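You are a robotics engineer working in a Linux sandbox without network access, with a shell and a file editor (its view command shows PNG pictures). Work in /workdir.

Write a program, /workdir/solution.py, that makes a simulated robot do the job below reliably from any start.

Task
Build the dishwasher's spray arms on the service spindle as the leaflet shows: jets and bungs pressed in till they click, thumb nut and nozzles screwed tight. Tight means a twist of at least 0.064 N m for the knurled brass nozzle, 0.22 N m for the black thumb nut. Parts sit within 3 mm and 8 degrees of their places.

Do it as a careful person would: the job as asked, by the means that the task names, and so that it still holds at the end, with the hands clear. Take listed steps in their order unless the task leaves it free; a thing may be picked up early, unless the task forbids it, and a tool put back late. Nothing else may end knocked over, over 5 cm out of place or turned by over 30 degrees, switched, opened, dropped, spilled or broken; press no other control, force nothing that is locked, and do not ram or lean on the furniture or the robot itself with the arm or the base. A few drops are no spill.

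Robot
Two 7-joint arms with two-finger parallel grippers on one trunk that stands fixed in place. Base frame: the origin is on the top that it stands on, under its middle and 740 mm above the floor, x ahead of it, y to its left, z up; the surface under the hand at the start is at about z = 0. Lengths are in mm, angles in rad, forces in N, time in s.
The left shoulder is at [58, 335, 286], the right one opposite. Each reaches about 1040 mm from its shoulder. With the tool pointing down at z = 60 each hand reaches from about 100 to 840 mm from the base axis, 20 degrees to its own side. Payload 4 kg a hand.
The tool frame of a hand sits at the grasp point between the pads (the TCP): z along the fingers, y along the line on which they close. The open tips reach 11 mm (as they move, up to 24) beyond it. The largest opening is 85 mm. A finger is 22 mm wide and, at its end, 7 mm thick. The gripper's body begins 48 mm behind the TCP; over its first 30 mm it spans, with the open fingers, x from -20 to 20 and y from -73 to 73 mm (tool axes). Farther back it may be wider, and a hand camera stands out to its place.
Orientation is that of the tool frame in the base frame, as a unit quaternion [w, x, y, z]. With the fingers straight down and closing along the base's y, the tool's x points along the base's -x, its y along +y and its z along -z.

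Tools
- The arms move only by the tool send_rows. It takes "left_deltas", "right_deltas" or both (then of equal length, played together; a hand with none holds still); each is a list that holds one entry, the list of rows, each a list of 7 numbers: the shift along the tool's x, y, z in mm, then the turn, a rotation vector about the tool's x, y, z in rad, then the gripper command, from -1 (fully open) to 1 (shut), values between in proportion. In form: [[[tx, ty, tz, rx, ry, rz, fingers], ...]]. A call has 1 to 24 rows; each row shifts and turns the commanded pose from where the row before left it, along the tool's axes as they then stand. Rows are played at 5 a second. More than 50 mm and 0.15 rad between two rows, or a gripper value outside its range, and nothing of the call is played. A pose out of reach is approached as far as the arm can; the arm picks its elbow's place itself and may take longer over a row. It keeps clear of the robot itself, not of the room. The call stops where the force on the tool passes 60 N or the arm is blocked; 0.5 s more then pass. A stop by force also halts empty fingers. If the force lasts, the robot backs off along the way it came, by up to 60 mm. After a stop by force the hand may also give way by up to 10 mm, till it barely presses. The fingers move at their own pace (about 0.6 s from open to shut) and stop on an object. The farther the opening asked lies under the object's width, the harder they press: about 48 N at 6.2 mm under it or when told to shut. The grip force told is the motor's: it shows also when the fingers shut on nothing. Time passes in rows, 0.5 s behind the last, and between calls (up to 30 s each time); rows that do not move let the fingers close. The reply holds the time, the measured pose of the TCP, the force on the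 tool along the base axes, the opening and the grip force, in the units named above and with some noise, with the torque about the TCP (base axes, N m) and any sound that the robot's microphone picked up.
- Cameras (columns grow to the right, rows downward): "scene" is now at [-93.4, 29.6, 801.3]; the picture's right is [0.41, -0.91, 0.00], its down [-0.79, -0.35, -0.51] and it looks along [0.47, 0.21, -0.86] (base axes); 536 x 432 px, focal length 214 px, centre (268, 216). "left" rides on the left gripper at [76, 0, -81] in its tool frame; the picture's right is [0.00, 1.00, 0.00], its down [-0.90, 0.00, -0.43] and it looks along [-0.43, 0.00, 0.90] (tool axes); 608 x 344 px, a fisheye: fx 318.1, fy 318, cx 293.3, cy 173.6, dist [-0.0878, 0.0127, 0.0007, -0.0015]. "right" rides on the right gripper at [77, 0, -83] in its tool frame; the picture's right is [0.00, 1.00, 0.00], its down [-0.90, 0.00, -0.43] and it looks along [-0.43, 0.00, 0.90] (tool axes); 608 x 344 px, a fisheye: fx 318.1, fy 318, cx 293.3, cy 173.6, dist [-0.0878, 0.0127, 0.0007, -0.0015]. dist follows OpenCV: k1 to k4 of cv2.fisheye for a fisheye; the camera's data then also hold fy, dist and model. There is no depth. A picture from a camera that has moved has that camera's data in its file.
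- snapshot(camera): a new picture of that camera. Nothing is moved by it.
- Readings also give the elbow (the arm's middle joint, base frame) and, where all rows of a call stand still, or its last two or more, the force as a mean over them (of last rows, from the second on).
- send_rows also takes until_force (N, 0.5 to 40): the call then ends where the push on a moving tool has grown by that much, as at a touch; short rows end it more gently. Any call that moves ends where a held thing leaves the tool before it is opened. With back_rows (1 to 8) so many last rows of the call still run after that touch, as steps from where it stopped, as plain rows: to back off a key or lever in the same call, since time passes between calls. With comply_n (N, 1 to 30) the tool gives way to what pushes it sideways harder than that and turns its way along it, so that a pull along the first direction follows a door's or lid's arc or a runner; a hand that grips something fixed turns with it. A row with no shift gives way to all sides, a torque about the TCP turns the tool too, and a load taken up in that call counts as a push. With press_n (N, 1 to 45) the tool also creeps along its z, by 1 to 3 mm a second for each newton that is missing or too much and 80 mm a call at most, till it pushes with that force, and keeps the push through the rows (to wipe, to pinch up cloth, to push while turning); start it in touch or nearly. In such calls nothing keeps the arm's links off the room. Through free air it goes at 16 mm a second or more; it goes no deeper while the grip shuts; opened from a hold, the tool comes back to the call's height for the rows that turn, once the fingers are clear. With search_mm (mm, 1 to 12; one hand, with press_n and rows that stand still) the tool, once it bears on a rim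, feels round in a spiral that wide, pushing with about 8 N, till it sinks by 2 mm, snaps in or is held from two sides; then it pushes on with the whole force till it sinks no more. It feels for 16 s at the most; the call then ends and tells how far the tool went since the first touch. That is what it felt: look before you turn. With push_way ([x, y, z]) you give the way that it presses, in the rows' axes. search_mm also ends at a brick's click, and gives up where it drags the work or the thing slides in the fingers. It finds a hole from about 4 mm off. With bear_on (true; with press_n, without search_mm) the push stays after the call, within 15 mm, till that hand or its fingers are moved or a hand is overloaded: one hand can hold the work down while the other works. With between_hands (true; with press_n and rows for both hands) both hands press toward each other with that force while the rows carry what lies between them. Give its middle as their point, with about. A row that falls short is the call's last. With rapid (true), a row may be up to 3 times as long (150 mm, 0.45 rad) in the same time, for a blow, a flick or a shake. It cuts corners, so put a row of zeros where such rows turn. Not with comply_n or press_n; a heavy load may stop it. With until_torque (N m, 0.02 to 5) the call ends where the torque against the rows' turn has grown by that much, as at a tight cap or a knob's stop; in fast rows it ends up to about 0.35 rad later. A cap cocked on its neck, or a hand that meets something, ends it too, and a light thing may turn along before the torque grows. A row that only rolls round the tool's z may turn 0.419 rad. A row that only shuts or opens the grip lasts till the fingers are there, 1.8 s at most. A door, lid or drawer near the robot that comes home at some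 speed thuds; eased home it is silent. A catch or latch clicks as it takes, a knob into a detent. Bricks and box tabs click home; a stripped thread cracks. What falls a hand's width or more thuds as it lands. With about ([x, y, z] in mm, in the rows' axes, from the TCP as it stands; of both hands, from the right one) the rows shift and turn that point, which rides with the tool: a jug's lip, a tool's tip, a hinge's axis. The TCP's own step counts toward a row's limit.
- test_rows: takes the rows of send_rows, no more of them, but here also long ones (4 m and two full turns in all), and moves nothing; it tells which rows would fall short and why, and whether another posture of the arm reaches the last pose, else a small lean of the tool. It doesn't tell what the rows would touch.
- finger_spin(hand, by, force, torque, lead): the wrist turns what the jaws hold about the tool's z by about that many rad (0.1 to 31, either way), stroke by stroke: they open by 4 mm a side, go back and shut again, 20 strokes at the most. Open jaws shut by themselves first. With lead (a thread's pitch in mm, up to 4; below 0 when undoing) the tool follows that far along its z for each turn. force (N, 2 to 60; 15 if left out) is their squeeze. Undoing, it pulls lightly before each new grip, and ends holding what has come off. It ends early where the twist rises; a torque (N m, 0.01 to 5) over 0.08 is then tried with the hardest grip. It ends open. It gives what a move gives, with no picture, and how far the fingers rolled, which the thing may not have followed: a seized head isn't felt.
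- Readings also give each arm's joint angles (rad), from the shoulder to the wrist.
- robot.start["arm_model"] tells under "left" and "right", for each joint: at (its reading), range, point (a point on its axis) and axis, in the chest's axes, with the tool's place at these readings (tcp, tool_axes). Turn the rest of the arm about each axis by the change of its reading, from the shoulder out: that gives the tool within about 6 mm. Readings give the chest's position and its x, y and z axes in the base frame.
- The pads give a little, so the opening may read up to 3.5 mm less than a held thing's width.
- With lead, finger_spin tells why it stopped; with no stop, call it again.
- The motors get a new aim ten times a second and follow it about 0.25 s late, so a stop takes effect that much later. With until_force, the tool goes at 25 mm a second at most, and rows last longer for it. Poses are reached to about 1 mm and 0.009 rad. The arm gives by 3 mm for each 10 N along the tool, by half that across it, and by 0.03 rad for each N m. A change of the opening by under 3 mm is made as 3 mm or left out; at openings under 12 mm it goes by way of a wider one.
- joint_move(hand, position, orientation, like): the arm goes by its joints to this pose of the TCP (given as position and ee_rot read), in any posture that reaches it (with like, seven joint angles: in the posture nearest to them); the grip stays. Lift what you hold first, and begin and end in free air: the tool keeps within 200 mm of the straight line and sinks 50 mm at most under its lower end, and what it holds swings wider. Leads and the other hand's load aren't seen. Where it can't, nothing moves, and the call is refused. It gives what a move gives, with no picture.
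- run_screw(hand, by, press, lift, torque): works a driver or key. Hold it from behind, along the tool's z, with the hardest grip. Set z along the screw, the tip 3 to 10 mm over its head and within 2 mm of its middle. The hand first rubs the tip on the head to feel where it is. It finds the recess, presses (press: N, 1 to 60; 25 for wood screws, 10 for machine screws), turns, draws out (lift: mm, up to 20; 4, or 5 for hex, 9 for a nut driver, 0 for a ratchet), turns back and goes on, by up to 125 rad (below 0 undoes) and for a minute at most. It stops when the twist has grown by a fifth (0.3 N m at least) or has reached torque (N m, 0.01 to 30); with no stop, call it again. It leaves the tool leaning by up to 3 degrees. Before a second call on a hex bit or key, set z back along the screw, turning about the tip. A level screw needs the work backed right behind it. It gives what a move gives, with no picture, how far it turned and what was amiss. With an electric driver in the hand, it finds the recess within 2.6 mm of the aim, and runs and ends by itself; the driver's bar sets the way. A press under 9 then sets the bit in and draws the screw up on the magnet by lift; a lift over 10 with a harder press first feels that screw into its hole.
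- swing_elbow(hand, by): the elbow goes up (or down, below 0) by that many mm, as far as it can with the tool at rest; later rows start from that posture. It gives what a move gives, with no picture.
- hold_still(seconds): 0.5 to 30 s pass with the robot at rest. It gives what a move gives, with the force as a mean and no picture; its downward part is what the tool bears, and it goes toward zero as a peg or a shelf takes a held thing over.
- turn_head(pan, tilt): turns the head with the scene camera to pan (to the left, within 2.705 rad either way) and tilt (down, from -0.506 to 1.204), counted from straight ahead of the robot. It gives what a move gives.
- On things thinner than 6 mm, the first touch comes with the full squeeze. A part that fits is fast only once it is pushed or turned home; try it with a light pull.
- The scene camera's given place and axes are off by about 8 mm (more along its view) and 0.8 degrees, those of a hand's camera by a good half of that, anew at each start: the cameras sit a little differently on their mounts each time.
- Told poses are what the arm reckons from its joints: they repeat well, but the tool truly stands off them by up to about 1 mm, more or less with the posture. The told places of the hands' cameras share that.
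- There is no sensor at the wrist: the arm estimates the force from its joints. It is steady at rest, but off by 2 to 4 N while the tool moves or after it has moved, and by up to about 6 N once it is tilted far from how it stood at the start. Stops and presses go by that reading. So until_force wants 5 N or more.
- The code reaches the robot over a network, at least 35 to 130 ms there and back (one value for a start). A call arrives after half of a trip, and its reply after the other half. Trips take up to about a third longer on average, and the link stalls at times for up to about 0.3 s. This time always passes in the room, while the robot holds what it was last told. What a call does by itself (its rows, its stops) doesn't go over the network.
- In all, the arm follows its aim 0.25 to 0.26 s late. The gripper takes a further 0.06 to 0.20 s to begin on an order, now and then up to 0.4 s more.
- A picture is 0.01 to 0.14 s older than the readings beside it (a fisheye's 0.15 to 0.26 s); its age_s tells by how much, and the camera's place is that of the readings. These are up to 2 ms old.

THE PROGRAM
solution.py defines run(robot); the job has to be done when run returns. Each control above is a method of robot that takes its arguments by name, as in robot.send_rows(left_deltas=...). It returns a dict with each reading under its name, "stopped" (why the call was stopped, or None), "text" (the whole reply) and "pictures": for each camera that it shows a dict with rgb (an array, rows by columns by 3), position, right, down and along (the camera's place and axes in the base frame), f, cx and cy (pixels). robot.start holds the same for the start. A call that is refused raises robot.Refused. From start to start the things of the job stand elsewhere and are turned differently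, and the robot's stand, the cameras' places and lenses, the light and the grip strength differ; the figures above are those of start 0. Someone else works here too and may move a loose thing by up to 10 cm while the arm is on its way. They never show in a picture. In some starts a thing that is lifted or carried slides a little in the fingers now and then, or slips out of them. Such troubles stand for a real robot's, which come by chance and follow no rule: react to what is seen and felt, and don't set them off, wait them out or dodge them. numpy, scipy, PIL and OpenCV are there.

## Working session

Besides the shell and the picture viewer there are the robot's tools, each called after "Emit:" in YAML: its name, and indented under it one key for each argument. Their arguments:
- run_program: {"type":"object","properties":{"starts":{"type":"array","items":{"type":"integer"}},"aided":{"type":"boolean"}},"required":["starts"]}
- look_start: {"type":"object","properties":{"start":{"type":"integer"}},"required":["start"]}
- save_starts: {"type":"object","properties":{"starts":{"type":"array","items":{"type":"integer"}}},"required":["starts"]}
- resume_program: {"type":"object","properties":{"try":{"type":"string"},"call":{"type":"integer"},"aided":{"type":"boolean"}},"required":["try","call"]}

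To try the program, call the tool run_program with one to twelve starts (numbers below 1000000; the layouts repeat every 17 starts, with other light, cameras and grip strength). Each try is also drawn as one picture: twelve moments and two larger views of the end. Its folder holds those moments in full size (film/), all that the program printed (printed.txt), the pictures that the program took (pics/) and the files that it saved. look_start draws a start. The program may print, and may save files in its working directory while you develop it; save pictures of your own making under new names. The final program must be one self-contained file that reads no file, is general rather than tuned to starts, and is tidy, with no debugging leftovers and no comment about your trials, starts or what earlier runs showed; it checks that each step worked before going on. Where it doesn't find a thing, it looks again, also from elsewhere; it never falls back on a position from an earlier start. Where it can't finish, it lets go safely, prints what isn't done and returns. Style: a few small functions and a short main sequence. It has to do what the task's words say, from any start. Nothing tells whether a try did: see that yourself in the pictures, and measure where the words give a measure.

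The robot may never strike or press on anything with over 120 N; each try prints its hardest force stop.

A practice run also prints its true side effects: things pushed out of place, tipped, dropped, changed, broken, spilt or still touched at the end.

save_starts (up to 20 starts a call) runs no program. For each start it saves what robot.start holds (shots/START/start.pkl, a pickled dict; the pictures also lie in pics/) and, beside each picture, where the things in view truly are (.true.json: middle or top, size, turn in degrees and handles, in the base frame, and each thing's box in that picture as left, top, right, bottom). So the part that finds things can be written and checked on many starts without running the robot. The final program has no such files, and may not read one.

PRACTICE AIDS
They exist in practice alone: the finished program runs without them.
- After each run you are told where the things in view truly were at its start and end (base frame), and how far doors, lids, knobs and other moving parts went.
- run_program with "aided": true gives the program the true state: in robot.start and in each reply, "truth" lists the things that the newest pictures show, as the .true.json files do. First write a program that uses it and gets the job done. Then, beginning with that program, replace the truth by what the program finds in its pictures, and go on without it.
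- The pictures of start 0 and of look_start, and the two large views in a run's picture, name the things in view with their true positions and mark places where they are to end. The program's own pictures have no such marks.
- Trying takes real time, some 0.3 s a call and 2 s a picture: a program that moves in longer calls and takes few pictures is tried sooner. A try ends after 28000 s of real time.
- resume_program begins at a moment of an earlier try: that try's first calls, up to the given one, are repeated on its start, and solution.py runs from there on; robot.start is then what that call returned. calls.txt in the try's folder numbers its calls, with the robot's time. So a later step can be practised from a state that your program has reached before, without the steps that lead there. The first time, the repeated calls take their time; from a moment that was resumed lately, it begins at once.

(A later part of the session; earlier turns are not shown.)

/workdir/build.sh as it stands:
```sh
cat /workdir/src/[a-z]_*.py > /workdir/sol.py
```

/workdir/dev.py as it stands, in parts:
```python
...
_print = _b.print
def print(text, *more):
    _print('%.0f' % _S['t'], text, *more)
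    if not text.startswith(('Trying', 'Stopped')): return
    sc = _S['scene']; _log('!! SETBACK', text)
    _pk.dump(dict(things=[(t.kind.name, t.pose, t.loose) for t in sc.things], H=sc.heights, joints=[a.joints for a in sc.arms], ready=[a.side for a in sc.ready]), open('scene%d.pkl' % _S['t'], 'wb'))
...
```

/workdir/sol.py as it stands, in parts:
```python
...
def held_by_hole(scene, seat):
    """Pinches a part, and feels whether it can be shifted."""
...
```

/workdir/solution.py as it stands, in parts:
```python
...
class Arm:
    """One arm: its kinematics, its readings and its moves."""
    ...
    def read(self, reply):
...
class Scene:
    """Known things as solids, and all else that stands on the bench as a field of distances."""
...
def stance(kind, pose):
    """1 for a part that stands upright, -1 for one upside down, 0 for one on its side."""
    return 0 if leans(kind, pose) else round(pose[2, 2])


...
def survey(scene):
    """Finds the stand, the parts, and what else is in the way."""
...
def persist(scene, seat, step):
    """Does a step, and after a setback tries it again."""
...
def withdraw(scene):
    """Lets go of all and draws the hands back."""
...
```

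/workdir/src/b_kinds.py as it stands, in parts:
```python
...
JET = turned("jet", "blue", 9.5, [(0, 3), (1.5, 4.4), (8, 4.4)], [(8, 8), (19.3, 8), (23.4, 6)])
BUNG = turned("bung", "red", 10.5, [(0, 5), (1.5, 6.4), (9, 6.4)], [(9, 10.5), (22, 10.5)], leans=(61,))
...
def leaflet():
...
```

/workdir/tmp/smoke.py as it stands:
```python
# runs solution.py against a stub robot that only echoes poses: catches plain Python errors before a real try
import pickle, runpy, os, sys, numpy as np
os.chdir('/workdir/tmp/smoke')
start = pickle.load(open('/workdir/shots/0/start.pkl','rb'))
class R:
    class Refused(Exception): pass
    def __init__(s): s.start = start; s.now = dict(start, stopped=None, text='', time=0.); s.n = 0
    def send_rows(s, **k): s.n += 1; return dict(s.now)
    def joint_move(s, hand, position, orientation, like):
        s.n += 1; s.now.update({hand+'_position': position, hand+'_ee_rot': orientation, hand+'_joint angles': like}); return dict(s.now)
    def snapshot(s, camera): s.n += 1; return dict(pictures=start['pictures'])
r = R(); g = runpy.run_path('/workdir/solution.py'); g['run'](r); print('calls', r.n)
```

```bash
cd /workdir && cat src/h_steps.py
```

```text
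# ---------------------------------------------------------------- handling

def come_over(scene, way, height):
    """Brings the hand to a height above the end of a descent."""
    arm = way.arm
    scene.use(arm)
    depth = scene.leeway(arm, way.top) if arm.load else 0
    if not scene.travel(arm, shift(z=-depth) @ way.top, arm.raised(way.joints, -depth) if depth else way.joints):
        raise Setback(f"no free way for the {arm.side} arm")
    if not arm.load:
        arm.asked = way.opening
    if not arm.glide(shift(*way.aside + UP * height) @ way.pose, 25):
        raise Setback("something is in the hand's way")


def rise(arm, height=TRAVEL):
    """Takes the hand up into free air, the way that it came."""
    if arm.way_out is not None:
        pose, arm.way_out = arm.way_out, None
        arm.glide(shift(z=2) @ pose, 5)
    tips = apply(arm.pose, UP * reach(arm.opening))[2]
    if tips < height - 5:
        arm.nudge(UP * 12, 6)
        arm.nudge(UP * max(height - tips - 12, 0), 25)


def reach_round(arm, pose, aside, step=4):
    """Brings the hand down, and then in from aside, to a pose; tells whether it got there."""
    if arm.lower(shift(*aside) @ pose) > 4.5:
        return False
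    if arm.reply["stopped"]:
        arm.nudge(UP)
    if aside.any():
        arm.way_out = shift(*aside) @ pose
        arm.glide(pose, step, until_force=8)
    return np.linalg.norm((arm.pose - pose)[:3, 3]) < 5


def take(scene, carry):
    way, thing, grip = carry.take, carry.thing, carry.grip
    arm, hold, hand = way.arm, inv(thing.pose) @ way.pose, hand_balls(round(way.opening))
    come_over(scene, way, HOVER)
    if not grip.give:
        close_look(scene, arm, thing)
    pose = thing.pose @ hold
    if thing.astray and np.linalg.norm((pose - way.pose)[:3, 3]) > 7 and scene.gap(carried(pose, hand), thing) < -1:
        raise Setback(f"the {thing.kind.name} has moved on")
    thing.views, thing.sure, thing.astray, thing.gone = (), False, False, True
    arm.glide(shift(*way.aside + UP * (thing.kind.height + 6)) @ pose, 15)
    least = 0.8 * min(thing.kind.width, grip.width - grip.give)
    if not (reach_round(arm, pose, way.aside) and arm.close_on(grip.width, least)):
        scene.misses.append(pose)
        arm.fingers(way.opening)
        raise Setback(f"the fingers missed the {thing.kind.name}")
    if not thing.kind.round:
        arm.fingers(0)
    arm.load_up(thing, grip.pose, way)
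    thing.gone = False
    rise(arm, TRAVEL - scene.leeway(arm, way.top))


def let_go(arm, opening):
    if arm.load:
        arm.unload()
    arm.fingers(opening)
    rise(arm)


def hand_over(scene, carry):
    """Passes a spray arm from one hand to the other, which turns it over."""
    giver, taker, thing, width = carry.take.arm, carry.leave.arm, carry.thing, carry.grip.width
    grip = counter_grip(thing.kind, giver.grip)
    offer, wait = plan_meeting(scene, giver, taker, inv(giver.grip) @ grip)
    offered = scene.travel(giver, *offer)
    thing.pose, thing.gone = giver.pose @ inv(giver.grip), True
    if not (offered and scene.travel(taker, *wait)):
        raise Setback("the hands find no way to each other")
    taker.fingers(width + 20)
    caught = taker.glide(thing.pose @ grip, 10, until_force=12) and taker.close_on(width, 0.8 * width)
    if caught:
        taker.fingers(0)
        taker.load_up(giver.unload(), grip, carry.leave)
    free = giver if caught else taker
    free.fingers(width + 20)
    free.glide(free.pose @ shift(z=-STANDOFF), 15)
    if not caught:
        raise Setback(f"the other hand missed the {thing.kind.name}")


def put_down(scene, leave):
    """Leaves the held thing on the bench."""
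    arm, thing = leave.arm, leave.arm.load
    come_over(scene, leave, 18)
    pose = shift(*leave.aside) @ leave.pose
    arm.lower(shift(z=-1) @ pose)
    if abs(pose[2, 1]) > 0.5:
        arm.way_out, thing.gone = arm.pose @ shift(z=-25), True
    let_go(arm, leave.opening)
    thing.pose = pose @ inv(arm.grip)


def feel_in(arm, goal):
    """Feels for the hole that the held part bears beside, and sets it straight again; tells whether it went in."""
    sank = "sank" in (arm.press(12, search_mm=7)["stopped"] or "")
    if angle(arm.pose[:3, 1], goal[:3, 1]) + angle(arm.pose[:3, 2], goal[:3, 2]) > 1.5:
        arm.glide(shift(*((arm.pose - goal) @ inv(arm.grip))[:3, 3]) @ goal)
    return sank


def wiggle(arm, hub, swings):
    """Turns a spray arm to and fro on the spindle; tells whether it dropped between the stand's cheeks."""
    pivot, height = apply(inv(arm.pose), hub), arm.pose[2, 3]
    for degrees in swings:
        count = max(round(1.4 * abs(degrees)), 8)
        arm.press(6, [[0, 0, 0, *np.radians(degrees) / count * arm.pose[2, :3]]] * count, about=pivot.tolist())
        if height - arm.pose[2, 3] > 3:
            return True
    return False


def work_down(arm, seat, goal, depth, above):
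    """Brings a part from so far above a goal down to it, so deep below the rim, feeling its way wherever it catches."""
    limit = min(depth - 4, 5)
    while above > limit:
        found = feel_in(arm, goal)
        if not found and seat.cheeks and 5 < arm.pose[2, 3] - goal[2, 3] < 18:
            found = wiggle(arm, (arm.pose @ inv(arm.grip))[:3, 3], (1, -2, 3.5, -5))
        before, above = above, arm.lower(shift(z=goal[2, 3] - 2 - arm.pose[2, 3]) @ arm.pose) - 2
        limit = min(depth - (0 if found else 2), 5)
        if above > max(limit, before - 5):
            raise Setback(f"the {seat.kind.name} does not go down")


def regrip(seat):
    """Has a part put back and taken anew, unless that was done twice already."""
    if seat.regrips < 2:
        seat.regrips += 1
        raise Setback(f"the {seat.kind.name} does not sit right in the fingers")


def bring_in(scene, carry, seat):
    """Takes the held part onto the spindle or into its hole."""
    arm, goal, depth = carry.leave.arm, carry.leave.pose, seat.rim - seat.lowest(carry.grip)
    come_over(scene, carry.leave, depth + 10)
    if seat.in_arm and held_amiss(scene, arm):
        regrip(seat)
    arm.fingers(0)
    above = arm.lower(shift(z=-2) @ goal) - 2
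    if above > depth + 4.5:
        regrip(seat)
    work_down(arm, seat, goal, depth, above)


def fell_in(carry):
    """Feels whether a part that slipped out right over its seat has landed there."""
    way, width = carry.leave, carry.grip.width
    arm = way.arm
    if not carry.thing.gone or np.linalg.norm((arm.pose - way.pose)[:2, 3]) > 10:
        return False
    arm.fingers(way.opening)
    there = arm.glide(shift(z=arm.pose[2, 3] - way.pose[2, 3]) @ way.pose) and arm.lower(way.pose) < 3
    there = there and arm.close_on(width, width - 2.5)
    arm.fingers(way.opening)
    return there


def insert(scene, carry, seat):
    """Leaves the held part on the spindle or in its hole."""
    seat.clicks, seat.turned = scene.clicks, 0
    try:
        bring_in(scene, carry, seat)
    except Setback:
        if not fell_in(carry):
            raise
    seat.part, carry.thing.loose, carry.thing.gone = carry.thing, False, False
    let_go(carry.leave.arm, carry.leave.opening)
    seat.part.pose = seat.pose(scene.stand, seat.rest)


def descent_on(scene, part, grip, x=0, sweep=0):
    """The best descent on a seated part, so far from its axis; with sweep, the hand needs room to turn either way."""
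    ways = [descent(scene, arm, part.pose @ shift(x) @ turn("z", a) @ grip.pose, grip, part)
            for arm, a in product(scene.ready, range(0, 360, 10 if part.kind.round else 90))]
    for way in filter(None, ways):
        way.cost += 0.7 * way.arm.parked
        if sweep:
            swept = [way.pose @ turn("z", a) for a in np.linspace(-sweep, sweep, sweep // 8)]
            way.cost += max(4 - scene.gap(carried(swept, hand_balls(round(way.opening))), part), 0)
    if not any(ways):
        raise Setback(f"no hand gets at the {part.kind.name}")
    return cheapest(ways)


def clear_seat(scene, seat):
    """Picks up a part that has missed its seat, if it still lies there, to be put back on the bench."""
    kind, part, grip = seat.kind, seat.part, upright_grip(seat.kind)
    seat.part, part.loose, part.gone = None, True, True
    empty_hands(scene)
    way = descent_on(scene, part, replace(grip, width=kind.width + 22))
    arm, leave = way.arm, plan_leaving(scene, way, part, grip, seat)
    come_over(scene, way, kind.height + 4)
    if leave and arm.lower(way.pose) < 3 and arm.close_on(2 * kind.span, 0.6 * kind.width):
        arm.load_up(part, grip.pose, leave)
    else:
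        arm.fingers(way.opening)


def bed_in(scene, seat):
    """Feels whether a spray arm lies between the stand's cheeks, and wipes it to and fro if it rides on one."""
    way = descent_on(scene, seat.part, Grip(pinch(0, 0, PAD, seat.kind.height), 0), seat.cheeks)
    arm, below = way.arm, shift(z=-6) @ way.pose
    come_over(scene, way, 25)
    above = arm.lower(below) - 6
    for swing in (6, -12, 15, -17):
        if above > 4:
            wiggle(arm, seat.part.middle, [swing])
            above = arm.lower(shift(z=below[2, 3] - arm.pose[2, 3]) @ arm.pose) - 6
    rise(arm)
    if above > 4:
        raise Setback(f"the {seat.kind.name} does not lie between the cheeks")
    if above < -4.5:
        raise Misplaced(f"the {seat.kind.name} is not on the spindle")


def touch_head(scene, seat):
    """Sets shut fingers on the head of a part that is to be pressed in, and returns that arm."""
    way, stroke = descent_on(scene, seat.part, Grip(pinch(0, 0, PAD, seat.kind.height), 0)), seat.rest - seat.home
    come_over(scene, way, 10)
    if not 2.5 < way.arm.lower(shift(z=-stroke - 5) @ way.pose) < stroke + 9 and scene.clicks == seat.clicks:
        raise Misplaced(f"the {seat.kind.name} does not stand in its hole")
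    return way.arm


def held_by_hole(scene, seat):
    """Pinches a part, and feels whether it can be shifted."""
    kind = seat.kind
    way = descent_on(scene, seat.part, upright_grip(kind))
    arm, held = way.arm, False
    come_over(scene, way, kind.height + 4)
    if arm.lower(way.pose) < 3 and arm.close_on(kind.width, kind.width - 4):
        held = not arm.glide(way.pose @ shift(y=7), 2, until_force=8)
        arm.glide(way.pose)
    let_go(arm, way.opening)
    return held


def press_home(scene, seat):
    """Presses on a part's head till it clicks; one that merely lies on its hole would shoot out from a hard push."""
    arm = touch_head(scene, seat)
    arm.press(25, np.zeros((8, 6)))
    if scene.clicks == seat.clicks:
        rise(arm)
        if not held_by_hole(scene, seat):
            raise Misplaced(f"the {seat.kind.name} lies on top of its hole")
        arm = touch_head(scene, seat)
    for force in (35, 45):
        if scene.clicks == seat.clicks:
            arm.press(force, np.zeros((8, 6)))
    head = arm.pose
    for _ in range(6):
        if scene.clicks == seat.clicks and arm.force[2] < 53 and np.linalg.norm((arm.pose - head)[:2, 3]) < 3:
            arm.nudge(arm.force * [0.1, 0.1, 0] - UP * 1.5, 0.8)
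    rise(arm)
    if scene.clicks == seat.clicks:
        raise Setback(f"the {seat.kind.name} does not click")


def screw_tight(scene, seat):
    """Turns a part down its thread till the twist rises."""
    kind = seat.kind
    way = descent_on(scene, seat.part, upright_grip(kind), sweep=180)
    arm, whole = way.arm, 2 * np.pi * (seat.rest - seat.home) / seat.lead
    come_over(scene, way, kind.height + 4)
    if arm.lower(way.pose) > 3:
        raise Misplaced(f"the {kind.name} stands askew")
    arm.fingers(0)
    if not -3 < arm.opening - kind.width < 1.2:
        arm.fingers(way.opening)
        raise Misplaced(f"the {kind.name} is not on its thread")
    tight, limit = False, seat.turned + 1.4 * whole
    for _ in range(8):
        if not tight and seat.turned < limit:
            reply = arm.do("finger_spin", hand=arm.side, by=25, force=15, lead=seat.lead, torque=seat.twist)
            rolled = reply.get("fingers rolled", 0)
            seat.turned += rolled
            tight = "twist" in (reply["stopped"] or "") and rolled < 2
    arm.fingers(way.opening)
    rise(arm)
    if not tight and seat.turned > 2.5 * whole:
        raise Misplaced(f"the {kind.name} does not take its thread")
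    if not tight or seat.turned < 0.7 * whole:
        raise Setback(f"the {kind.name} does not screw tight")


# ---------------------------------------------------------------- the job

TRIES = 12


def rake_out(scene, thing):
    """Pushes a part out from under the wash arm with the rinse arm, as long as that is loose."""
    for rake in scene.things:
        carry = rake.kind is RINSE_ARM and rake.loose and rake.pose[2, 2] > 0.99 and plan_raking(scene, thing, rake)
        if carry:
            take(scene, carry)
            come_over(scene, carry.leave, 25)
            reach_round(carry.leave.arm, carry.leave.pose, carry.leave.aside, 2)
            nose = apply(carry.leave.arm.pose @ inv(carry.grip.pose), [-RINSE_ARM.size[0] / 2 - thing.kind.span, 0, 0])
            thing.pose = shift(*(nose - thing.middle)[:2]) @ thing.pose


def move_aside(scene, things, seat):
    """Takes one of some things to the free bench, if need be from closer and closer to the clutter."""
    for margin, thing in product((CELL / 2, 0, -CELL / 2, -CELL), things):
        scene.margin = margin
        carry = plan_moving(scene, thing, seat)
        scene.margin = CELL / 2
        if carry:
            take(scene, carry)
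            thing.gone = leans(thing.kind, thing.pose)
            if carry.leave.arm is not carry.take.arm:
                hand_over(scene, carry)
            return put_down(scene, carry.leave)
    for thing in things:
        thing.gone, thing.views = True, ()
    inmost = max(things, key=lambda thing: scene.stand.inside(thing.middle))
    if seat.kind.round and scene.stand.inside(inmost.middle) > 0:
        rake_out(scene, inmost)
    raise Setback(f"no hand gets at the {seat.kind.name}")


def empty_hands(scene):
    """Lifts the hands into free air, and puts back what they hold."""
    for arm in scene.arms:
        rise(arm)
        if arm.load:
            thing = arm.load
            put_down(scene, arm.origin)
            thing.gone = True


def recover(scene):
    """Gets the hands empty and finds again what has gone astray."""
    empty_hands(scene)
    scene.lost += [thing for thing in scene.things if thing.gone]
    scene.things = [thing for thing in scene.things if not thing.gone]
    while scene.lost:
        seek(scene, scene.lost[0])
        scene.lost.pop(0)


def persist(scene, seat, step):
    """Does a step, and after a setback tries it again."""
    for scene.setbacks in range(TRIES):
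        try:
            recover(scene)
            return step(scene, seat)
        except Setback as setback:
            if scene.setbacks == TRIES - 1:
                raise
            print(f"Trying again, as {setback}.")


def urgent(scene, thing):
    """A part that fell, or that the rinse arm will hem in, comes first, unless that has led nowhere."""
    return (thing.astray or thing.kind in (NUT, NOZZLE) and hemmed(scene, thing.middle)) and scene.setbacks < 5


def clear_stand(scene, seat):
    """Moves the parts of a kind off the stand, before the spray arms cover them, and the urgent ones too."""
    for thing in sorted(scene.things, key=lambda thing: not thing.astray):
        if thing.loose and thing.kind is seat.kind and (floor_at([scene.stand], thing.middle) or urgent(scene, thing)):
            move_aside(scene, [thing], seat)


def fit_part(scene, seat):
    for _ in range(3):
        if seat.part is None:
            things = [thing for thing in scene.things if thing.loose and thing.kind is seat.kind]
            things = [thing for thing in things if urgent(scene, thing)] or things
            carry = plan_building(scene, seat, things)
            if carry:
                take(scene, carry)
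                insert(scene, carry, seat)
            else:
                move_aside(scene, things, seat)
                recover(scene)
    if seat.part is None:
        raise Setback(f"the {seat.kind.name} cannot be brought to its place")
    try:
        if seat.home < seat.rest:
            (screw_tight if seat.lead else press_home)(scene, seat)
        elif seat.cheeks:
            bed_in(scene, seat)
    except Misplaced:
        clear_seat(scene, seat)
        raise
    seat.part.pose = seat.pose(scene.stand, seat.home)


def withdraw(scene):
    """Lets go of all and draws the hands back."""
    with suppress(Setback):
        empty_hands(scene)
    for arm in scene.arms:
        with suppress(Setback):
            if arm.load:
                arm.lower(shift(z=-arm.pose[2, 3]) @ arm.pose)
                let_go(arm, arm.opening + 14)
            scene.park(arm)


def run(robot):
    scene, todo = Scene([Arm(robot, "left"), Arm(robot, "right")]), leaflet()
    try:
        survey(scene)
        while todo:
            if todo[0].kind in (RING, RINSE_ARM):
                for seat in {seat.kind: seat for seat in todo}.values():
                    persist(scene, seat, clear_stand)
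            persist(scene, todo[0], fit_part)
            todo.pop(0)
    except Setback as setback:
        print(f"Stopped, as {setback}. Not done:", ", ".join(seat.kind.name for seat in todo))
    withdraw(scene)
```

```bash
cd /workdir && cat src/b_arm.py; cat dev.py; cat tmp/tail6.py; cat lg.sh
```

```text
# ---------------------------------------------------------------- the arms

PAD = 11.0          # half the width of a finger
FULL = 85.0         # the widest opening
EFFORT = np.array([1, 1, 1, 1, 1.5, 1.5, 0.5])
HAND = np.vstack([fill((-20, 20), (-44, 44), (-95, -46), 8), fill((-58, -30), (-20, 20), (-118, -76), 7),
                  fill((40, 100), (-16, 16), (-122, -77), 8), fill((-52, 85), (-52, 52), (-185, -130), 24),
                  [[0, 0, -122, 42], [0, 0, -200, 48], [0, 0, -250, 48]]])


def reach(opening):
    """How far the finger tips stand beyond the TCP."""
    return np.sqrt(57 ** 2 - (opening / 2 - 6) ** 2) - 32.8


@lru_cache(None)
def hand_balls(opening):
    """The hand as balls in the tool's frame."""
    y, z = opening / 2, reach(opening)
    link = [fill((-19, 19), (b - 16, b), (c - 8, c + 8), 8)
            for b, c in np.linspace((y + 30, z - 46), (67 + opening / 11, -64), 5)]
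    finger = np.vstack([fill((-PAD, PAD), (y, y + 7), (z - 10, z), 1.75),
                        fill((-PAD, PAD), (y, y + 13.5), (z - 35, z - 7), 3.4),
                        fill((-16, 16), (y, y + 24), (z - 56, z - 33), 6), *link])
    return np.vstack([finger, finger * [1, -1, 1, 1], HAND])


class Arm:
    """One arm: its kinematics, its readings and its moves."""

    def __init__(self, robot, side):
        self.robot, self.side = robot, side
        model = robot.start["arm_model"][side]
        points = np.array(model["point"]) + robot.start["chest position"]
        self.low, self.high = np.array(model["range"]).T
        self.shoulder = np.array([*points[0, :2], points[1, 2]])
        self.upper, self.fore = np.linalg.norm(points[[3, 5]] - points[[1, 3]], axis=1)
        self.hand = np.linalg.norm(np.add(model["tcp"], robot.start["chest position"]) - points[5])
        self.sign, along = np.ones(7), [UP, points[3] - points[1], points[5] - points[3], points[6] - points[5]]
        self.sign[::2] = np.sign(np.sum(np.array(model["axis"])[::2] * along, 1))
        self.lens = np.eye(4)
        self.rest = np.array([240, 700 * np.sign(self.shoulder[1]), 340])
        self.load = self.grip = self.held = self.origin = self.way_out = None
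        self.clicks = 0
        self.read(robot.start)
        self.asked = FULL

    def read(self, reply):
        self.reply = reply
        w, x, y, z = reply[self.side + "_ee_rot"]
        self.pose = frame(reply[self.side + "_position"], Rotation.from_quat([x, y, z, w]).as_matrix())
        self.joints = np.array(reply[self.side + "_joint angles"])
        self.force = np.array(reply[self.side + "_force"])
        self.opening, self.squeeze = reply[self.side + "_opening"], reply[self.side + "_grasp_force"]
        self.clicks += len(re.findall("heard:.*(snap|click)", reply.get("text", "")))
        empty = self.opening < 4 or self.squeeze < 3
        if self.load and (empty or self.opening < self.held - 3):
            thing, self.held = self.load, self.opening
            if empty:
                self.unload().gone = True
            raise Setback(f"the {thing.kind.name} slipped")
        return reply

    def do(self, control, **arguments):
        try:
            return self.read(getattr(self.robot, control)(**arguments))
        except self.robot.Refused as refusal:
            raise Refusal(str(refusal)) from refusal

    def load_up(self, thing, grip, origin):
        """Notes what the hand holds, how, and the descent by which it can put it back."""
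        self.load, self.grip, self.held, self.origin = thing, grip, self.opening, origin

    def unload(self):
        thing, self.load = self.load, None
        thing.pose = self.pose @ inv(self.grip)
        return thing

    @property
    def parked(self):
        return abs(self.pose[1, 3] - self.rest[1]) < 20 and self.pose[2, 3] > self.rest[2] - 20

    def forward(self, joints):
        """Elbow, wrist and tool pose for rows of joint angles."""
        q = np.atleast_2d(joints) * self.sign
        upper = Rotation.from_euler("ZYZ", q[:, :3])
        fore = upper * Rotation.from_euler("Y", q[:, 3:4])
        tool = fore * Rotation.from_euler("ZYZ", q[:, 4:] + [0, 0, np.pi])
        elbow = self.shoulder + upper.apply(UP) * self.upper
        wrist = elbow + fore.apply(UP) * self.fore
        poses = np.tile(np.eye(4), (len(q), 1, 1))
        poses[:, :3, :3], poses[:, :3, 3] = tool.as_matrix(), wrist + tool.apply(UP) * self.hand
        return elbow, wrist, poses

    def postures(self, pose):
        """Joint angles for a tool pose, one row per elbow swivel and branch, and what each costs."""
        line = pose[:3, 3] - pose[:3, 2] * self.hand - self.shoulder
        far = np.linalg.norm(line)
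        if not self.upper - self.fore + 1 < far < self.upper + self.fore - 12:
            return None
        swivel = np.radians(np.arange(-60, 61, 12.0))
        along = (self.upper ** 2 - self.fore ** 2 + far ** 2) / (2 * far)
        side = unit(np.cross(UP, line))
        out = np.outer(np.cos(swivel), np.cross(line / far, side)) + np.outer(np.sin(swivel), side)
        elbow = line / far * along + out * np.sqrt(self.upper ** 2 - along ** 2)
        z, fore = unit(elbow), unit(line - elbow)
        y = unit(np.cross(z, fore))
        bend = np.arccos(np.sum(z * fore, 1))
        first = zyz(np.stack([np.cross(y, z), y, z], 2))
        last = zyz(np.stack([np.cross(y, fore), y, fore], 1) @ pose[:3, :3] * [-1, -1, 1])
        q = np.vstack([np.column_stack([a, bend, b]) for a in first for b in last]) * self.sign
        q = (q + np.pi) % (2 * np.pi) - np.pi
        room = np.minimum(q - self.low, self.high - q).min(1)
        cost = (np.tile(swivel, 4) ** 2 + 0.15 * q[:, 2] ** 2 + 0.1 * q[:, 4] ** 2
                + 8 * np.maximum(0.3 - room, 0) + 6 * np.maximum(0.35 - np.abs(q[:, 5]), 0))
        return q, np.where(room > 0.06, cost, np.inf)

    def posture(self, poses, start, gap=None):
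        """The best joint angles at the first of some poses, such that the others follow smoothly."""
        found = [self.postures(pose) for pose in poses]
        if any(f is None for f in found):
            return None, np.inf
        q = np.array([f[0] for f in found])
        cost = np.max([f[1] for f in found], 0) + 0.35 * (np.abs(q[0] - start) * EFFORT).max(1)
        if len(poses) > 1:
            cost[np.abs(np.diff(q, axis=0)).max((0, 2)) > 0.7] = np.inf
        for best in np.argsort(cost)[:6]:
            if np.isfinite(cost[best]) and (gap is None or gap(self.link_balls(q[:, best])) > 8):
                return q[0, best], cost[best]
        return None, np.inf

    def raised(self, joints, height, aside=(0, 0)):
        """The nearest posture with the tool higher, and aside, by so much."""
        found = self.postures(shift(*aside, height) @ self.forward(joints)[2][0])
        if found is None:
            return joints
        far = np.abs(found[0] - joints).max(1) + np.isinf(found[1]) * 9
        return found[0][far.argmin()] if far.min() < 1.2 else joints

    def link_balls(self, joints):
        elbow, wrist, _ = self.forward(joints)
        points = np.concatenate([np.linspace((self.shoulder + elbow) / 2, elbow, 5), np.linspace(elbow, wrist, 7)])
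        return np.concatenate([points, np.full(points[..., :1].shape, 52.0)], -1)

    def solids(self):
        """This arm as it stands, as an obstacle for the other."""
        elbow, wrist, poses = self.forward(self.joints)
        ends = [self.shoulder, elbow[0], wrist[0], poses[0, :3, 3]]
        return [(frame(a, Rotation.align_vectors([b - a], [UP])[0].as_matrix()) @ middle, half, radius)
                for a, b, wide in zip(ends, ends[1:], (70, 70, 105))
                for middle, half, radius in [rod(wide, (-50, np.linalg.norm(b - a) + 50))]]

    def send(self, rows, **options):
        fingers = 1 - 2 * self.asked / FULL
        rows = [[*map(float, row), float(fingers)] for row in rows]
        return self.do("send_rows", **{self.side + "_deltas": [rows]}, **options)

    def rows_to(self, pose, step):
        way = inv(self.pose) @ pose
        spin = Rotation.from_matrix(way[:3, :3]).as_rotvec()
        n = int(np.ceil(max(np.linalg.norm(way[:3, 3]) / step, np.linalg.norm(spin) / 0.12, 1)))
        return [[*Rotation.from_rotvec(-spin * i / n).apply(way[:3, 3] / n), *spin / n] for i in range(n)]

    def glide(self, pose, step=30, **options):
        """Goes straight to a pose; tells whether it got there."""
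        rows = self.rows_to(pose, step)
        for i in range(0, len(rows), 24):
            if self.send(rows[i:i + 24], **options)["stopped"]:
                return False
        return np.linalg.norm(self.pose[:3, 3] - pose[:3, 3]) < 2.5

    def nudge(self, way, step=10, **options):
        """Shifts the tool by a vector in the base frame."""
        return self.glide(shift(*way) @ self.pose, step, **options)

    def lower(self, pose):
        """Lets the tool down till it bears on something; tells how far above a pose that is."""
        for _ in range(4):
            height = self.pose[2, 3]
            if self.glide(pose, 4, until_force=8) or height - self.pose[2, 3] < 1:
                break
        return self.pose[2, 3] - pose[2, 3]

    def press(self, force, rows=None, **options):
        """Pushes straight down."""
        rows = np.zeros((3, 6)) if rows is None else rows
        return self.send(rows, press_n=force, push_way=(-self.pose[2, :3]).tolist(), **options)

    def fingers(self, opening):
        self.asked = float(np.clip(opening, 0, FULL))
        self.send(np.zeros((1, 6)))

    def close_on(self, width, least):
        """Shuts the fingers no harder than carrying needs: a hard squeeze would fling a round part that slips."""
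        for opening in np.arange(width - 2.5, least - 4, -3.2):
            self.fingers(opening)
            if self.squeeze > 10:
                return least < self.opening < width + 3
        return False

    def swing(self, start, end, pose=None, splits=4):
        """Follows the straight line between two sets of joint angles, in pieces that keep close to it."""
        line = self.forward(np.linspace(start, end, 9))[2]
        points, pose = line[:, :3, 3], line[-1] if pose is None else pose
        bulge = np.linalg.norm(points - np.linspace(points[0], points[-1], 9), axis=1).max()
        if not splits or bulge < 130 and points[:, 2].min() > points[[0, -1], 2].min() - 30:
            x, y, z, w = Rotation.from_matrix(pose[:3, :3]).as_quat().tolist()
            with suppress(Refusal):
                if self.do("joint_move", hand=self.side, position=pose[:3, 3].tolist(),
                           orientation=[w, x, y, z], like=end.tolist())["stopped"]:
                    raise Setback(f"the {self.side} arm is held up")
                return
        if not splits:
            raise Setback(f"the {self.side} arm finds no way")
        self.swing(start, (start + end) / 2, None, splits - 1)
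        self.swing((start + end) / 2, end, pose, splits - 1)


def zyz(m):
    """Both sets of z-y-z Euler angles of rotation matrices."""
    a = np.column_stack([np.arctan2(m[:, 1, 2], m[:, 0, 2]), np.arccos(np.clip(m[:, 2, 2], -1, 1)),
                         np.arctan2(m[:, 2, 1], -m[:, 2, 0])])
    return a, a * [1, -1, 1] + [np.pi, 0, np.pi]


# ======== development tail (logging only) ========
import pickle as _pk, traceback as _tb
np.set_printoptions(precision=1, suppress=True, linewidth=170)
_L = open('log.txt', 'w', buffering=1); _S = dict(t=0, n=0, views=[], truth=None)
import builtins as _b
def _log(*a): _b.print('%7.1f' % _S['t'], *a, file=_L)
_print = _b.print
def print(text, *more):
    _print('%.0f' % _S['t'], text, *more)
    if not text.startswith(('Trying', 'Stopped')): return
    sc = _S['scene']; _log('!! SETBACK', text)
    _pk.dump(dict(things=[(t.kind.name, t.pose, t.loose) for t in sc.things], H=sc.heights, joints=[a.joints for a in sc.arms], ready=[a.side for a in sc.ready]), open('scene%d.pkl' % _S['t'], 'wb'))
class _Proxy:
    def __init__(s, r): s._r = r; s.start = r.start; s.Refused = r.Refused
    def __getattr__(s, name):
        def call(**k):
            _S['n'] += 1
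            try: o = getattr(s._r, name)(**k)
            except s.Refused as e: _log('   #%d' % _S['n'], name, 'REFUSED', e); raise
            _S['t'] = o.get('time', _S['t'])
            if name == 'snapshot': _S['truth'] = o.get('truth'); _S['pic'] = o['pictures'][k['camera']]; return o
            side = k.get('hand') or ('left' if 'left_deltas' in k else 'right')
            ex = ' | '.join(l for l in o['text'].split('\n') if not l.startswith(('left_', 'right_', 'chest', 'head', 'time')) and 'joints allow' not in l)
            ex = ex.replace("the force on the tool changed by as much as was asked; the commanded pose now lies on the row's line, as far along as the tool got", 'FORCE')
            opts = {a: (np.round(b, 2).tolist() if not isinstance(b, str) else b) for a, b in k.items() if a not in ('hand', 'left_deltas', 'right_deltas', 'position', 'orientation', 'like', 'push_way')}
            _log('   #%d' % _S['n'], name[:5], side[0], opts or '', np.array(o[side + '_position']), 'F', np.array(o[side + '_force']), 'w', o[side + '_opening'], 'g%.0f' % o[side + '_grasp_force'], ex[:330])
            return o
        return call
def _true(kind, near):
    c = [t for t in _S['truth'] or [] if kind.name in t['name'] and 'leaf' not in t['name']]
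    if not c: return ''
    t = min(c, key=lambda t: np.linalg.norm(np.array(t['centre']) - near))
    return 'TRUE err %s tilt %d yaw %d' % (near - t['centre'], t['tilt'], t['yaw'])
def _th(t): return '%s %s tilt %.0f hd %.1f' % (t.kind.name, t.middle, angle(t.pose[:3, 2], UP), heading(-t.pose[:3, 2] if t.kind.round else t.pose[:3, 0]))
def _wrap(name, before=None, after=None):
    f = globals()[name]
    def g(*a, **k):
        if before: _log(name, before(*a, **k))
        t = time.process_time(); r = f(*a, **k)
        if after: _log(name, '->', after(r, *a, **k), '(%.1fs)' % (time.process_time() - t))
        return r
    globals()[name] = g
def _carry(c, *a): return c and '%s by %s tilt %.0f/%.0f grip %.1f cost %.1f/%.1f spare %.0f/%.0f to %s' % (_th(c.thing), c.take.arm.side, angle(c.take.pose[:3, 2], -UP), angle(c.leave.pose[:3, 2], -UP), c.grip.cost, c.take.cost, c.leave.cost, c.take.opening - c.grip.width, c.leave.opening - c.grip.width, c.leave.pose[:3, 3])
def _keep(v, arm):
    _S['views'].append(dict(side=arm.side, pic=dict(_S['pic']), pose=arm.pose, w=arm.opening, truth=_S['truth'], lens=arm.lens, time=_S['t'], n=_S['n'])); return 'view %d' % (len(_S['views']) - 1)
_wrap('look', after=_keep)
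_wrap('plan_raking', after=lambda c, *a: c and _carry(c) + ' aside %s' % c.leave.aside); _wrap('follow', lambda sc, t, v: t.middle, lambda r, sc, t, v: t.middle); _wrap('plan_building', after=_carry); _wrap('plan_moving', after=_carry)
_wrap('survey', after=lambda r, sc: '\n' + '\n'.join('      ' + _th(t) for t in sc.things) + '\n' + str([(a.side, a.lens[:3, 3]) for a in sc.ready]))
_wrap('seek', lambda sc, l: (l.kind.name, l.middle), lambda r, sc, l: _th(sc.things[-1]) + ' score %.2f ' % sc.things[-1].score + _true(l.kind, sc.things[-1].middle))
_wrap('close_look', after=lambda r, sc, arm, t: '%s %s' % (_th(t), _true(t.kind, t.middle)))
_wrap('insert', lambda sc, c, s: (s.kind.name, s.x, s.y, c.leave.pose[:3, 3]))
_wrap('hand_over', lambda sc, c: c.leave.pose[:3, 3])
for _n in ('bed_in', 'press_home', 'screw_tight', 'fit_part', 'clear_seat'): _wrap(_n, lambda sc, s: (s.kind.name, s.x, s.y))
_wrap('put_down', lambda sc, l: l.pose[:3, 3]); _wrap('wiggle', lambda *a: ''); _wrap('take', lambda sc, c: c.take.pose[:3, 3])
_wrap('survey', lambda sc: _S.update(scene=sc))
_run = run
def run(robot):
    try: _run(_Proxy(robot))
    except Exception: _log(_tb.format_exc()); raise
    finally: _pk.dump(_S['views'], open('views.pkl', 'wb')); print('time %.0f, cpu %.0f' % (_S['t'], time.process_time()))

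# ======== practice harness: parts planted under the wash arm, rinse arm left on a cheek ========
def _plant(scene, kind, rng):
    S = scene.stand.pose @ SPINDLE
    for _ in range(40):
        x, y, a = (rng.uniform(-16, 22), rng.choice([-1, 1]) * rng.uniform(36, 108), rng.uniform(0, 360)) if rng.random() < .8 else (rng.uniform(36, 46), rng.uniform(-10, 10), rng.uniform(0, 360))
        for thing in [t for t in scene.things if t.kind is kind and t.loose and not leans(kind, t.pose)]:
            up = stance(kind, thing.pose)
            goal = S @ shift(x, y, 8) @ turn('z', a) @ (settled(kind, 'y', -90) if up == 0 else np.eye(4))
            if up < 0 or scene.gap(np.array([*apply(goal, kind.middle)[:2], 22, 12.]), thing) < 1: continue
            for grip, arm in product(sorted(moving_grips(kind, thing.pose), key=lambda g: g.cost)[:12], scene.ready):
                leave = descent_to(scene, arm, grip, kind, goal, thing)
                got = leave and descent_to(scene, arm, grip, kind, thing.pose, thing, leave.joints)
                if got:
                    take(scene, Carry(thing, grip, got, leave)); put_down(scene, leave); thing.loose = 'planted'
                    _print('planted', kind.name, round(x), round(y), round(a), 'stance', up); return
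def _part(robot):
    scene, todo = Scene([Arm(robot, "left"), Arm(robot, "right")]), leaflet()
    try:
        survey(scene); rng = np.random.default_rng(int(abs(scene.stand.middle[1]) * 100))
        for seat in {seat.kind: seat for seat in todo}.values(): persist(scene, seat, clear_stand)
        persist(scene, todo[0], fit_part)
        for i in (2, 8): persist(scene, todo[i], lambda sc, seat: _plant(sc, seat.kind, rng))
        planted = [t for t in scene.things if t.loose == 'planted']
        persist(scene, todo[1], fit_part)
        for t in planted:
            t.loose, t.gone, t.pose = True, True, shift(-60, 40) @ t.pose
            persist(scene, todo[2 if t.kind is JET else 8], fit_part); _print('%.0f' % _S['t'], 'done', t.kind.name)
        persist(scene, todo[10], fit_part)
        off = replace(todo[11], heading=rng.choice([-5, -3, 2, 4]), rest=101, home=101, cheeks=0)
        persist(scene, off, fit_part); _print('rinse arm off by', off.heading)
        todo[11].part = off.part; off.part.pose = todo[11].pose(scene.stand, 89)
        persist(scene, todo[11], fit_part)
    except Setback as e: print('Stopped %s' % e)
    withdraw(scene)
_run = _part
#!/bin/sh
# lg.sh run from to : compact log between two times
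awk -v a=$2 -v b=$3 '$1+0>=a && $1+0<=b' runs/$1/log.txt | grep -v 'look -> view' | sed -e 's/send_ //' -e "s/{'until_force': 8}/uf/" -e 's/stopped in row [0-9]* ([a-z]* hand)://' -e 's/  */ /g' -e 's/\[ /[/g' | cut -c1-${4:-230}
```

```bash
cd /workdir && cat > tmp/tail7.py <<'EOF'

# ======== practice harness: the pinch-and-shift feel on seated and on loose parts ========
_press_home = press_home
def press_home(scene, seat):
    _print('%.0f' % _S['t'], 'seated', seat.kind.name, 'clicked' if scene.clicks != seat.clicks else 'unclicked', 'held:', held_by_hole(scene, seat))
    _press_home(scene, seat)
def _part(robot):
    scene, todo = Scene([Arm(robot, "left"), Arm(robot, "right")]), leaflet()
    try:
        survey(scene)
        for seat in {seat.kind: seat for seat in todo}.values(): persist(scene, seat, clear_stand)
        for seat in todo[:5]: persist(scene, seat, fit_part)
        persist(scene, todo[8], fit_part)
        for t in [t for t in scene.things if t.loose and t.kind in (JET, BUNG) and stance(t.kind, t.pose) > 0][:2]:
            with suppress(Setback):
                _print('%.0f' % _S['t'], 'loose', t.kind.name, 'held:', held_by_hole(scene, replace(todo[2], kind=t.kind, part=t)))
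    except Setback as e: print('Stopped %s' % e)
    withdraw(scene)
_run = _part
EOF
sed -n 1,125p src/b_kinds.py; sh mk.sh; cat tmp/tail7.py >> solution.py; python3 -c "import ast;ast.parse(open('/workdir/solution.py').read())"
```

```text
# ---------------------------------------------------------------- the things of the job

@dataclass(eq=False)
class Kind:
    """A shape: convex pieces for the cameras, solids for the planner."""
    name: str
    colour: str
    pieces: list
    solids: list
    round: bool
    hold: float = 0     # how far above its foot the finger tips take it
    leans: tuple = ()   # the tilts at which it may rest aslant

    def __post_init__(self):
        corners = np.vstack(self.pieces)
        low, high = corners.min(0), corners.max(0)
        self.size, self.middle = high - low, (low + high) / 2
        _, self.width, self.height = self.size
        self.balls = fill(*zip(low, high), min(high - low) / 2)
        self.span = np.linalg.norm(high - low) / 2


@dataclass(eq=False)
class Thing:
    kind: Kind
    pose: np.ndarray
    loose: bool = True
    views: tuple = ()       # the pictures taken since it came to lie here
    score: float = 1        # how clearly they showed it
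    gone: bool = False      # it has to be looked for
    sure: bool = False      # it was looked for, and found where it had been
    astray: bool = False    # it is round and was found elsewhere, so it may not be at rest

    @property
    def middle(self):
        return apply(self.pose, self.kind.middle)

    @property
    def solids(self):
        return placed(self.pose, self.kind.solids)

    def inside(self, point):
        """How far within a flat thing's outline a point lies."""
        return (self.kind.size / 2 - np.abs(apply(inv(self.pose), point)))[:2].min()


def turned(name, colour, hold, *pieces, leans=()):
    """A round part; each piece is a list of (height, radius)."""
    corners = [np.vstack([circle(r, 24) + UP * z for z, r in piece]) for piece in pieces]
    solids = [rod(max(r for _, r in piece), (piece[0][0], piece[-1][0])) for piece in pieces]
    return Kind(name, colour, corners, solids, True, hold, leans)


def slab(name, colour, height, *quarter, hold=0, leans=()):
    """A flat thing, from the corners of a quarter of its outline."""
    mirrored = product(quarter, (1.0, -1.0), (1.0, -1.0), (0, height))
    corners = np.array([(x * i, y * j, z) for (x, y), i, j, z in mirrored])
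    return Kind(name, colour, [corners], [box(*zip(corners.min(0), corners.max(0)))], False, hold, leans)


RING = turned("bearing ring", "white", 1.5, [(0, 17), (9, 17)])
SLEEVE = turned("spacer sleeve", "white", 12, [(0, 12.5), (30, 12.5)])
NUT = turned("thumb nut", "black", 4, [(0, 11.3), (4.5, 11.3)], [(4.5, 12), (7, 17), (18, 17)])
JET = turned("jet", "blue", 9.5, [(0, 3), (1.5, 4.4), (8, 4.4)], [(8, 8), (19.3, 8), (23.4, 6)])
BUNG = turned("bung", "red", 10.5, [(0, 5), (1.5, 6.4), (9, 6.4)], [(9, 10.5), (22, 10.5)], leans=(61,))
NOZZLE = turned("nozzle", "brass", 9, [(0, 2.6), (1.2, 3.8), (7, 3.8)], [(7, 9.4), (19.5, 9.4), (25, 4)],
                leans=(46, 135))
WASH_ARM = slab("wash arm", "grey", 22, (0, 20.5), (157, 14), (162, 10), hold=4, leans=(45, -45))
RINSE_ARM = slab("rinse arm", "grey", 14, (0, 13.5), (96, 9.8), (100, 6), hold=1.5, leans=(45, -45))
JET_HOLES, BUNG_HOLES, NOZZLE_HOLES = (45, -45, 80, -80, 113, -113), (146, -146), (83, -83)     # along the arms
BIG_BLOCK = slab("big block", "wood", 14, (87.5, 41.5))
SMALL_BLOCK = slab("small block", "wood", 14, (42, 18))

PLATE = slab("stand", "grey", 8, (67.5, 162))
PLATE.pieces[0][:, 2] *= 0.8    # its bevelled edge shows a little below its top
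SPINDLE = shift(-17.5)    # the spindle's foot in the plate's frame
PLATE.solids += placed(SPINDLE, [
    rod(22, (0, 20)), rod(15.5, (0, 28)), rod(6, (0, 118)), box((61, 73), (-18.5, 18.5), (0, 89)),
    *[s for j in (1, -1) for s in (box((61, 73), (j * 11.5, j * 18.5), (0, 100)),
                                   box((-16, 16), (j * 124, j * 154), (0, 37)),
                                   box((-23, 23), (j * 124, j * 136), (0, 51)))]])


@dataclass
class Seat:
    """A part's place on the spindle, with the heights that its foot passes on the way there."""
    kind: Kind
    rim: float          # it meets the spindle or its hole
    rest: float         # it sinks no farther by itself
    home: float         # it is pressed or screwed home
    x: float = 0
    y: float = 0
    heading: float = 0
    cheeks: float = 0   # how far out the stand keeps it from turning
    lead: float = 0     # of its thread
    twist: float = 0    # N m to tighten it with, well above what counts as tight
    part: Thing = None
    clicks: int = 0     # how many had been heard before the part came
    turned: float = 0   # rad
    regrips: int = 0

    @property
    def in_arm(self):
        """The place is a hole in a spray arm."""
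        return bool(self.x or self.y)

    def lowest(self, grip):
        """How low the part's foot gets while it is held."""
        return max(self.rest, self.rim + SKIM - grip.free_foot) if self.in_arm else self.rest

    def pose(self, stand, height):
        return stand.pose @ SPINDLE @ shift(self.x, self.y, height) @ turn("z", self.heading)


def leaflet():
    return [Seat(RING, 118, 28, 28),
            Seat(WASH_ARM, 118, 37, 37, heading=90, cheeks=130),
            *[Seat(JET, 59, 52, 51, y=y) for y in JET_HOLES],
            *[Seat(BUNG, 59, 56, 50, y=y) for y in BUNG_HOLES],
            Seat(SLEEVE, 118, 59, 59),
            Seat(RINSE_ARM, 118, 89, 89, cheeks=67),
            Seat(NUT, 118, 112, 103, lead=1.5, twist=0.4),
            *[Seat(NOZZLE, 103, 99, 96, x=x, lead=1, twist=0.15) for x in NOZZLE_HOLES]]
```

Emit:
run_program:
  starts: [181,182]

```text
start 181: the program ran to its end; ended at 602 s after 336 calls; force stops 0; side effects: none; picture: runs/056_start181/film.png
truly, at the start (base frame, mm): bearing ring middle [273.0, -221.0, 5.0], turned 125.0 degrees; grey wash arm middle [216.0, 33.0, 11.0], turned 124.0 degrees; spacer sleeve middle [365.0, -152.0, 15.0], turned 20.0 degrees; steel rinse arm middle [488.0, -262.0, 7.0], turned -36.0 degrees; blue jet middle [195.0, 219.0, 8.0], turned -22.0 degrees; blue jet middle [241.0, 225.0, 8.0], turned -170.0 degrees; blue jet middle [464.0, 354.0, 8.0], turned -125.0 degrees; blue jet middle [309.0, 241.0, 8.0], turned -43.0 degrees; blue jet middle [422.0, 82.0, 16.0], turned -158.0 degrees; blue jet middle [383.0, -24.0, 16.0], turned 37.0 degrees; red bung middle [518.0, 196.0, 11.0], turned -175.0 degrees; red bung middle [513.0, 151.0, 11.0], turned 83.0 degrees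; knurled brass nozzle middle [376.0, 118.0, 18.0], turned -22.0 degrees; knurled brass nozzle middle [195.0, -225.0, 10.0], turned 37.0 degrees; black thumb nut middle [517.0, 87.0, 9.0], turned 134.0 degrees; short divider middle [335.0, -418.0, 36.0], turned 0.0 degrees
truly, at the end (base frame, mm): grey wash arm middle [390.0, 70.0, 48.0], turned 90.0 degrees; spacer sleeve middle [365.0, -152.0, 15.0], turned 20.0 degrees; steel rinse arm middle [488.0, -262.0, 7.0], turned -36.0 degrees; blue jet middle [195.0, 219.0, 8.0], turned -22.0 degrees; blue jet middle [390.0, 150.0, 63.0], turned 40.0 degrees; blue jet middle [390.0, 115.0, 63.0], turned 166.0 degrees; blue jet middle [309.0, 241.0, 8.0], turned -43.0 degrees; blue jet middle [390.0, 25.0, 63.0], turned -102.0 degrees; blue jet middle [417.0, -322.0, 8.0], turned -149.0 degrees; red bung middle [390.0, 216.0, 61.0], turned -148.0 degrees; red bung middle [513.0, 152.0, 11.0], turned 84.0 degrees; knurled brass nozzle middle [180.0, -78.0, 9.0], turned 120.0 degrees; knurled brass nozzle middle [195.0, -225.0, 10.0], turned 37.0 degrees; black thumb nut middle [271.0, 160.0, 9.0], turned -165.0 degrees; small blue beaker rack middle [312.0, -720.0, 57.0], turned -90.0 degrees; long divider middle [335.0, -522.0, 36.0], turned 0.0 degrees
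161 Trying again, as the jet does not lie as it did.
387 seated jet unclicked held: True
447 seated jet unclicked held: True
506 seated jet unclicked held: True
563 seated bung unclicked held: True
584 loose bung held: False
602 time 602, cpu 58

start 182: the program ran to its end; ended at 587 s after 322 calls; force stops 0; side effects: none; picture: runs/056_start182/film.png
truly, at the start (base frame, mm): bearing ring middle [145.0, 49.0, 5.0], turned -57.0 degrees; grey wash arm middle [282.0, 16.0, 11.0], turned 94.0 degrees; spacer sleeve middle [174.0, -63.0, 15.0], turned -6.0 degrees; steel rinse arm middle [371.0, -222.0, 7.0], turned 152.0 degrees; blue jet middle [205.0, 382.0, 8.0], turned 60.0 degrees; blue jet middle [509.0, 258.0, 8.0], turned -106.0 degrees; blue jet middle [471.0, 193.0, 16.0], turned -64.0 degrees; blue jet middle [176.0, 212.0, 8.0], turned 44.0 degrees; blue jet middle [224.0, 216.0, 8.0], turned -179.0 degrees; blue jet middle [424.0, 257.0, 8.0], turned -73.0 degrees; red bung middle [499.0, 55.0, 11.0], turned 38.0 degrees; red bung middle [339.0, 465.0, 11.0], turned 69.0 degrees; knurled brass nozzle middle [395.0, -3.0, 18.0], turned 107.0 degrees; knurled brass nozzle middle [454.0, 104.0, 18.0], turned 68.0 degrees; black thumb nut middle [119.0, -117.0, 9.0], turned 27.0 degrees; spray arm leaflet middle [645.0, -24.0, 133.0], turned -85.0 degrees
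truly, at the end (base frame, mm): grey wash arm middle [390.0, 70.0, 48.0], turned 90.0 degrees; spacer sleeve middle [174.0, -63.0, 15.0], turned -6.0 degrees; steel rinse arm middle [371.0, -222.0, 7.0], turned 152.0 degrees; blue jet middle [205.0, 382.0, 8.0], turned 60.0 degrees; blue jet middle [390.0, 115.0, 63.0], turned 39.0 degrees; blue jet middle [188.0, 130.0, 8.0], turned 0.0 degrees; blue jet middle [176.0, 212.0, 8.0], turned 44.0 degrees; blue jet middle [390.0, 150.0, 63.0], turned 39.0 degrees; blue jet middle [390.0, 25.0, 63.0], turned -130.0 degrees; red bung middle [389.0, 216.0, 61.0], turned 91.0 degrees; red bung middle [338.0, 464.0, 11.0], turned 69.0 degrees; knurled brass nozzle middle [391.0, -321.0, 9.0], turned -121.0 degrees; knurled brass nozzle middle [510.0, -321.0, 10.0], turned -121.0 degrees; black thumb nut middle [119.0, -117.0, 9.0], turned 27.0 degrees; small blue beaker rack middle [312.0, -720.0, 57.0], turned -90.0 degrees; long divider middle [335.0, -522.0, 36.0], turned 0.0 degrees
220 Trying again, as the fingers missed the bearing ring.
356 seated jet unclicked held: True
418 seated jet unclicked held: True
477 seated jet unclicked held: True
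549 seated bung unclicked held: True
570 loose bung held: False
587 time 587, cpu 43
```

```bash
cd /workdir && sh build.sh && cp sol.py solution.py && awk 'length>120' solution.py && cp solution.py tmp/solution_057.py && cp -r src tmp/src_057 && time python3 tmp/smoke.py 2>&1 | tail -15
```

```text
Trying again, as a bung is not to be found.
Trying again, as a bung is not to be found.
Trying again, as a bung is not to be found.
Trying again, as a bung is not to be found.
Trying again, as a bung is not to be found.
Trying again, as a bung is not to be found.
Trying again, as a bung is not to be found.
Trying again, as a bung is not to be found.
Trying again, as a bung is not to be found.
Trying again, as a bung is not to be found.
Trying again, as a bung is not to be found.
Stopped, as a bung is not to be found. Not done: bearing ring, wash arm, jet, jet, jet, jet, jet, jet, bung, bung, spacer sleeve, rinse arm, thumb nut, nozzle, nozzle
calls 1495
real	3m24.219s
user	1m44.016s
sys	0m2.298s
```

```bash
cd /workdir && cmp sol.py solution.py && tail -5 solution.py
```

```text
            persist(scene, todo[0], fit_part)
            todo.pop(0)
    except Setback as setback:
        print(f"Stopped, as {setback}. Not done:", ", ".join(seat.kind.name for seat in todo))
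    withdraw(scene)
```

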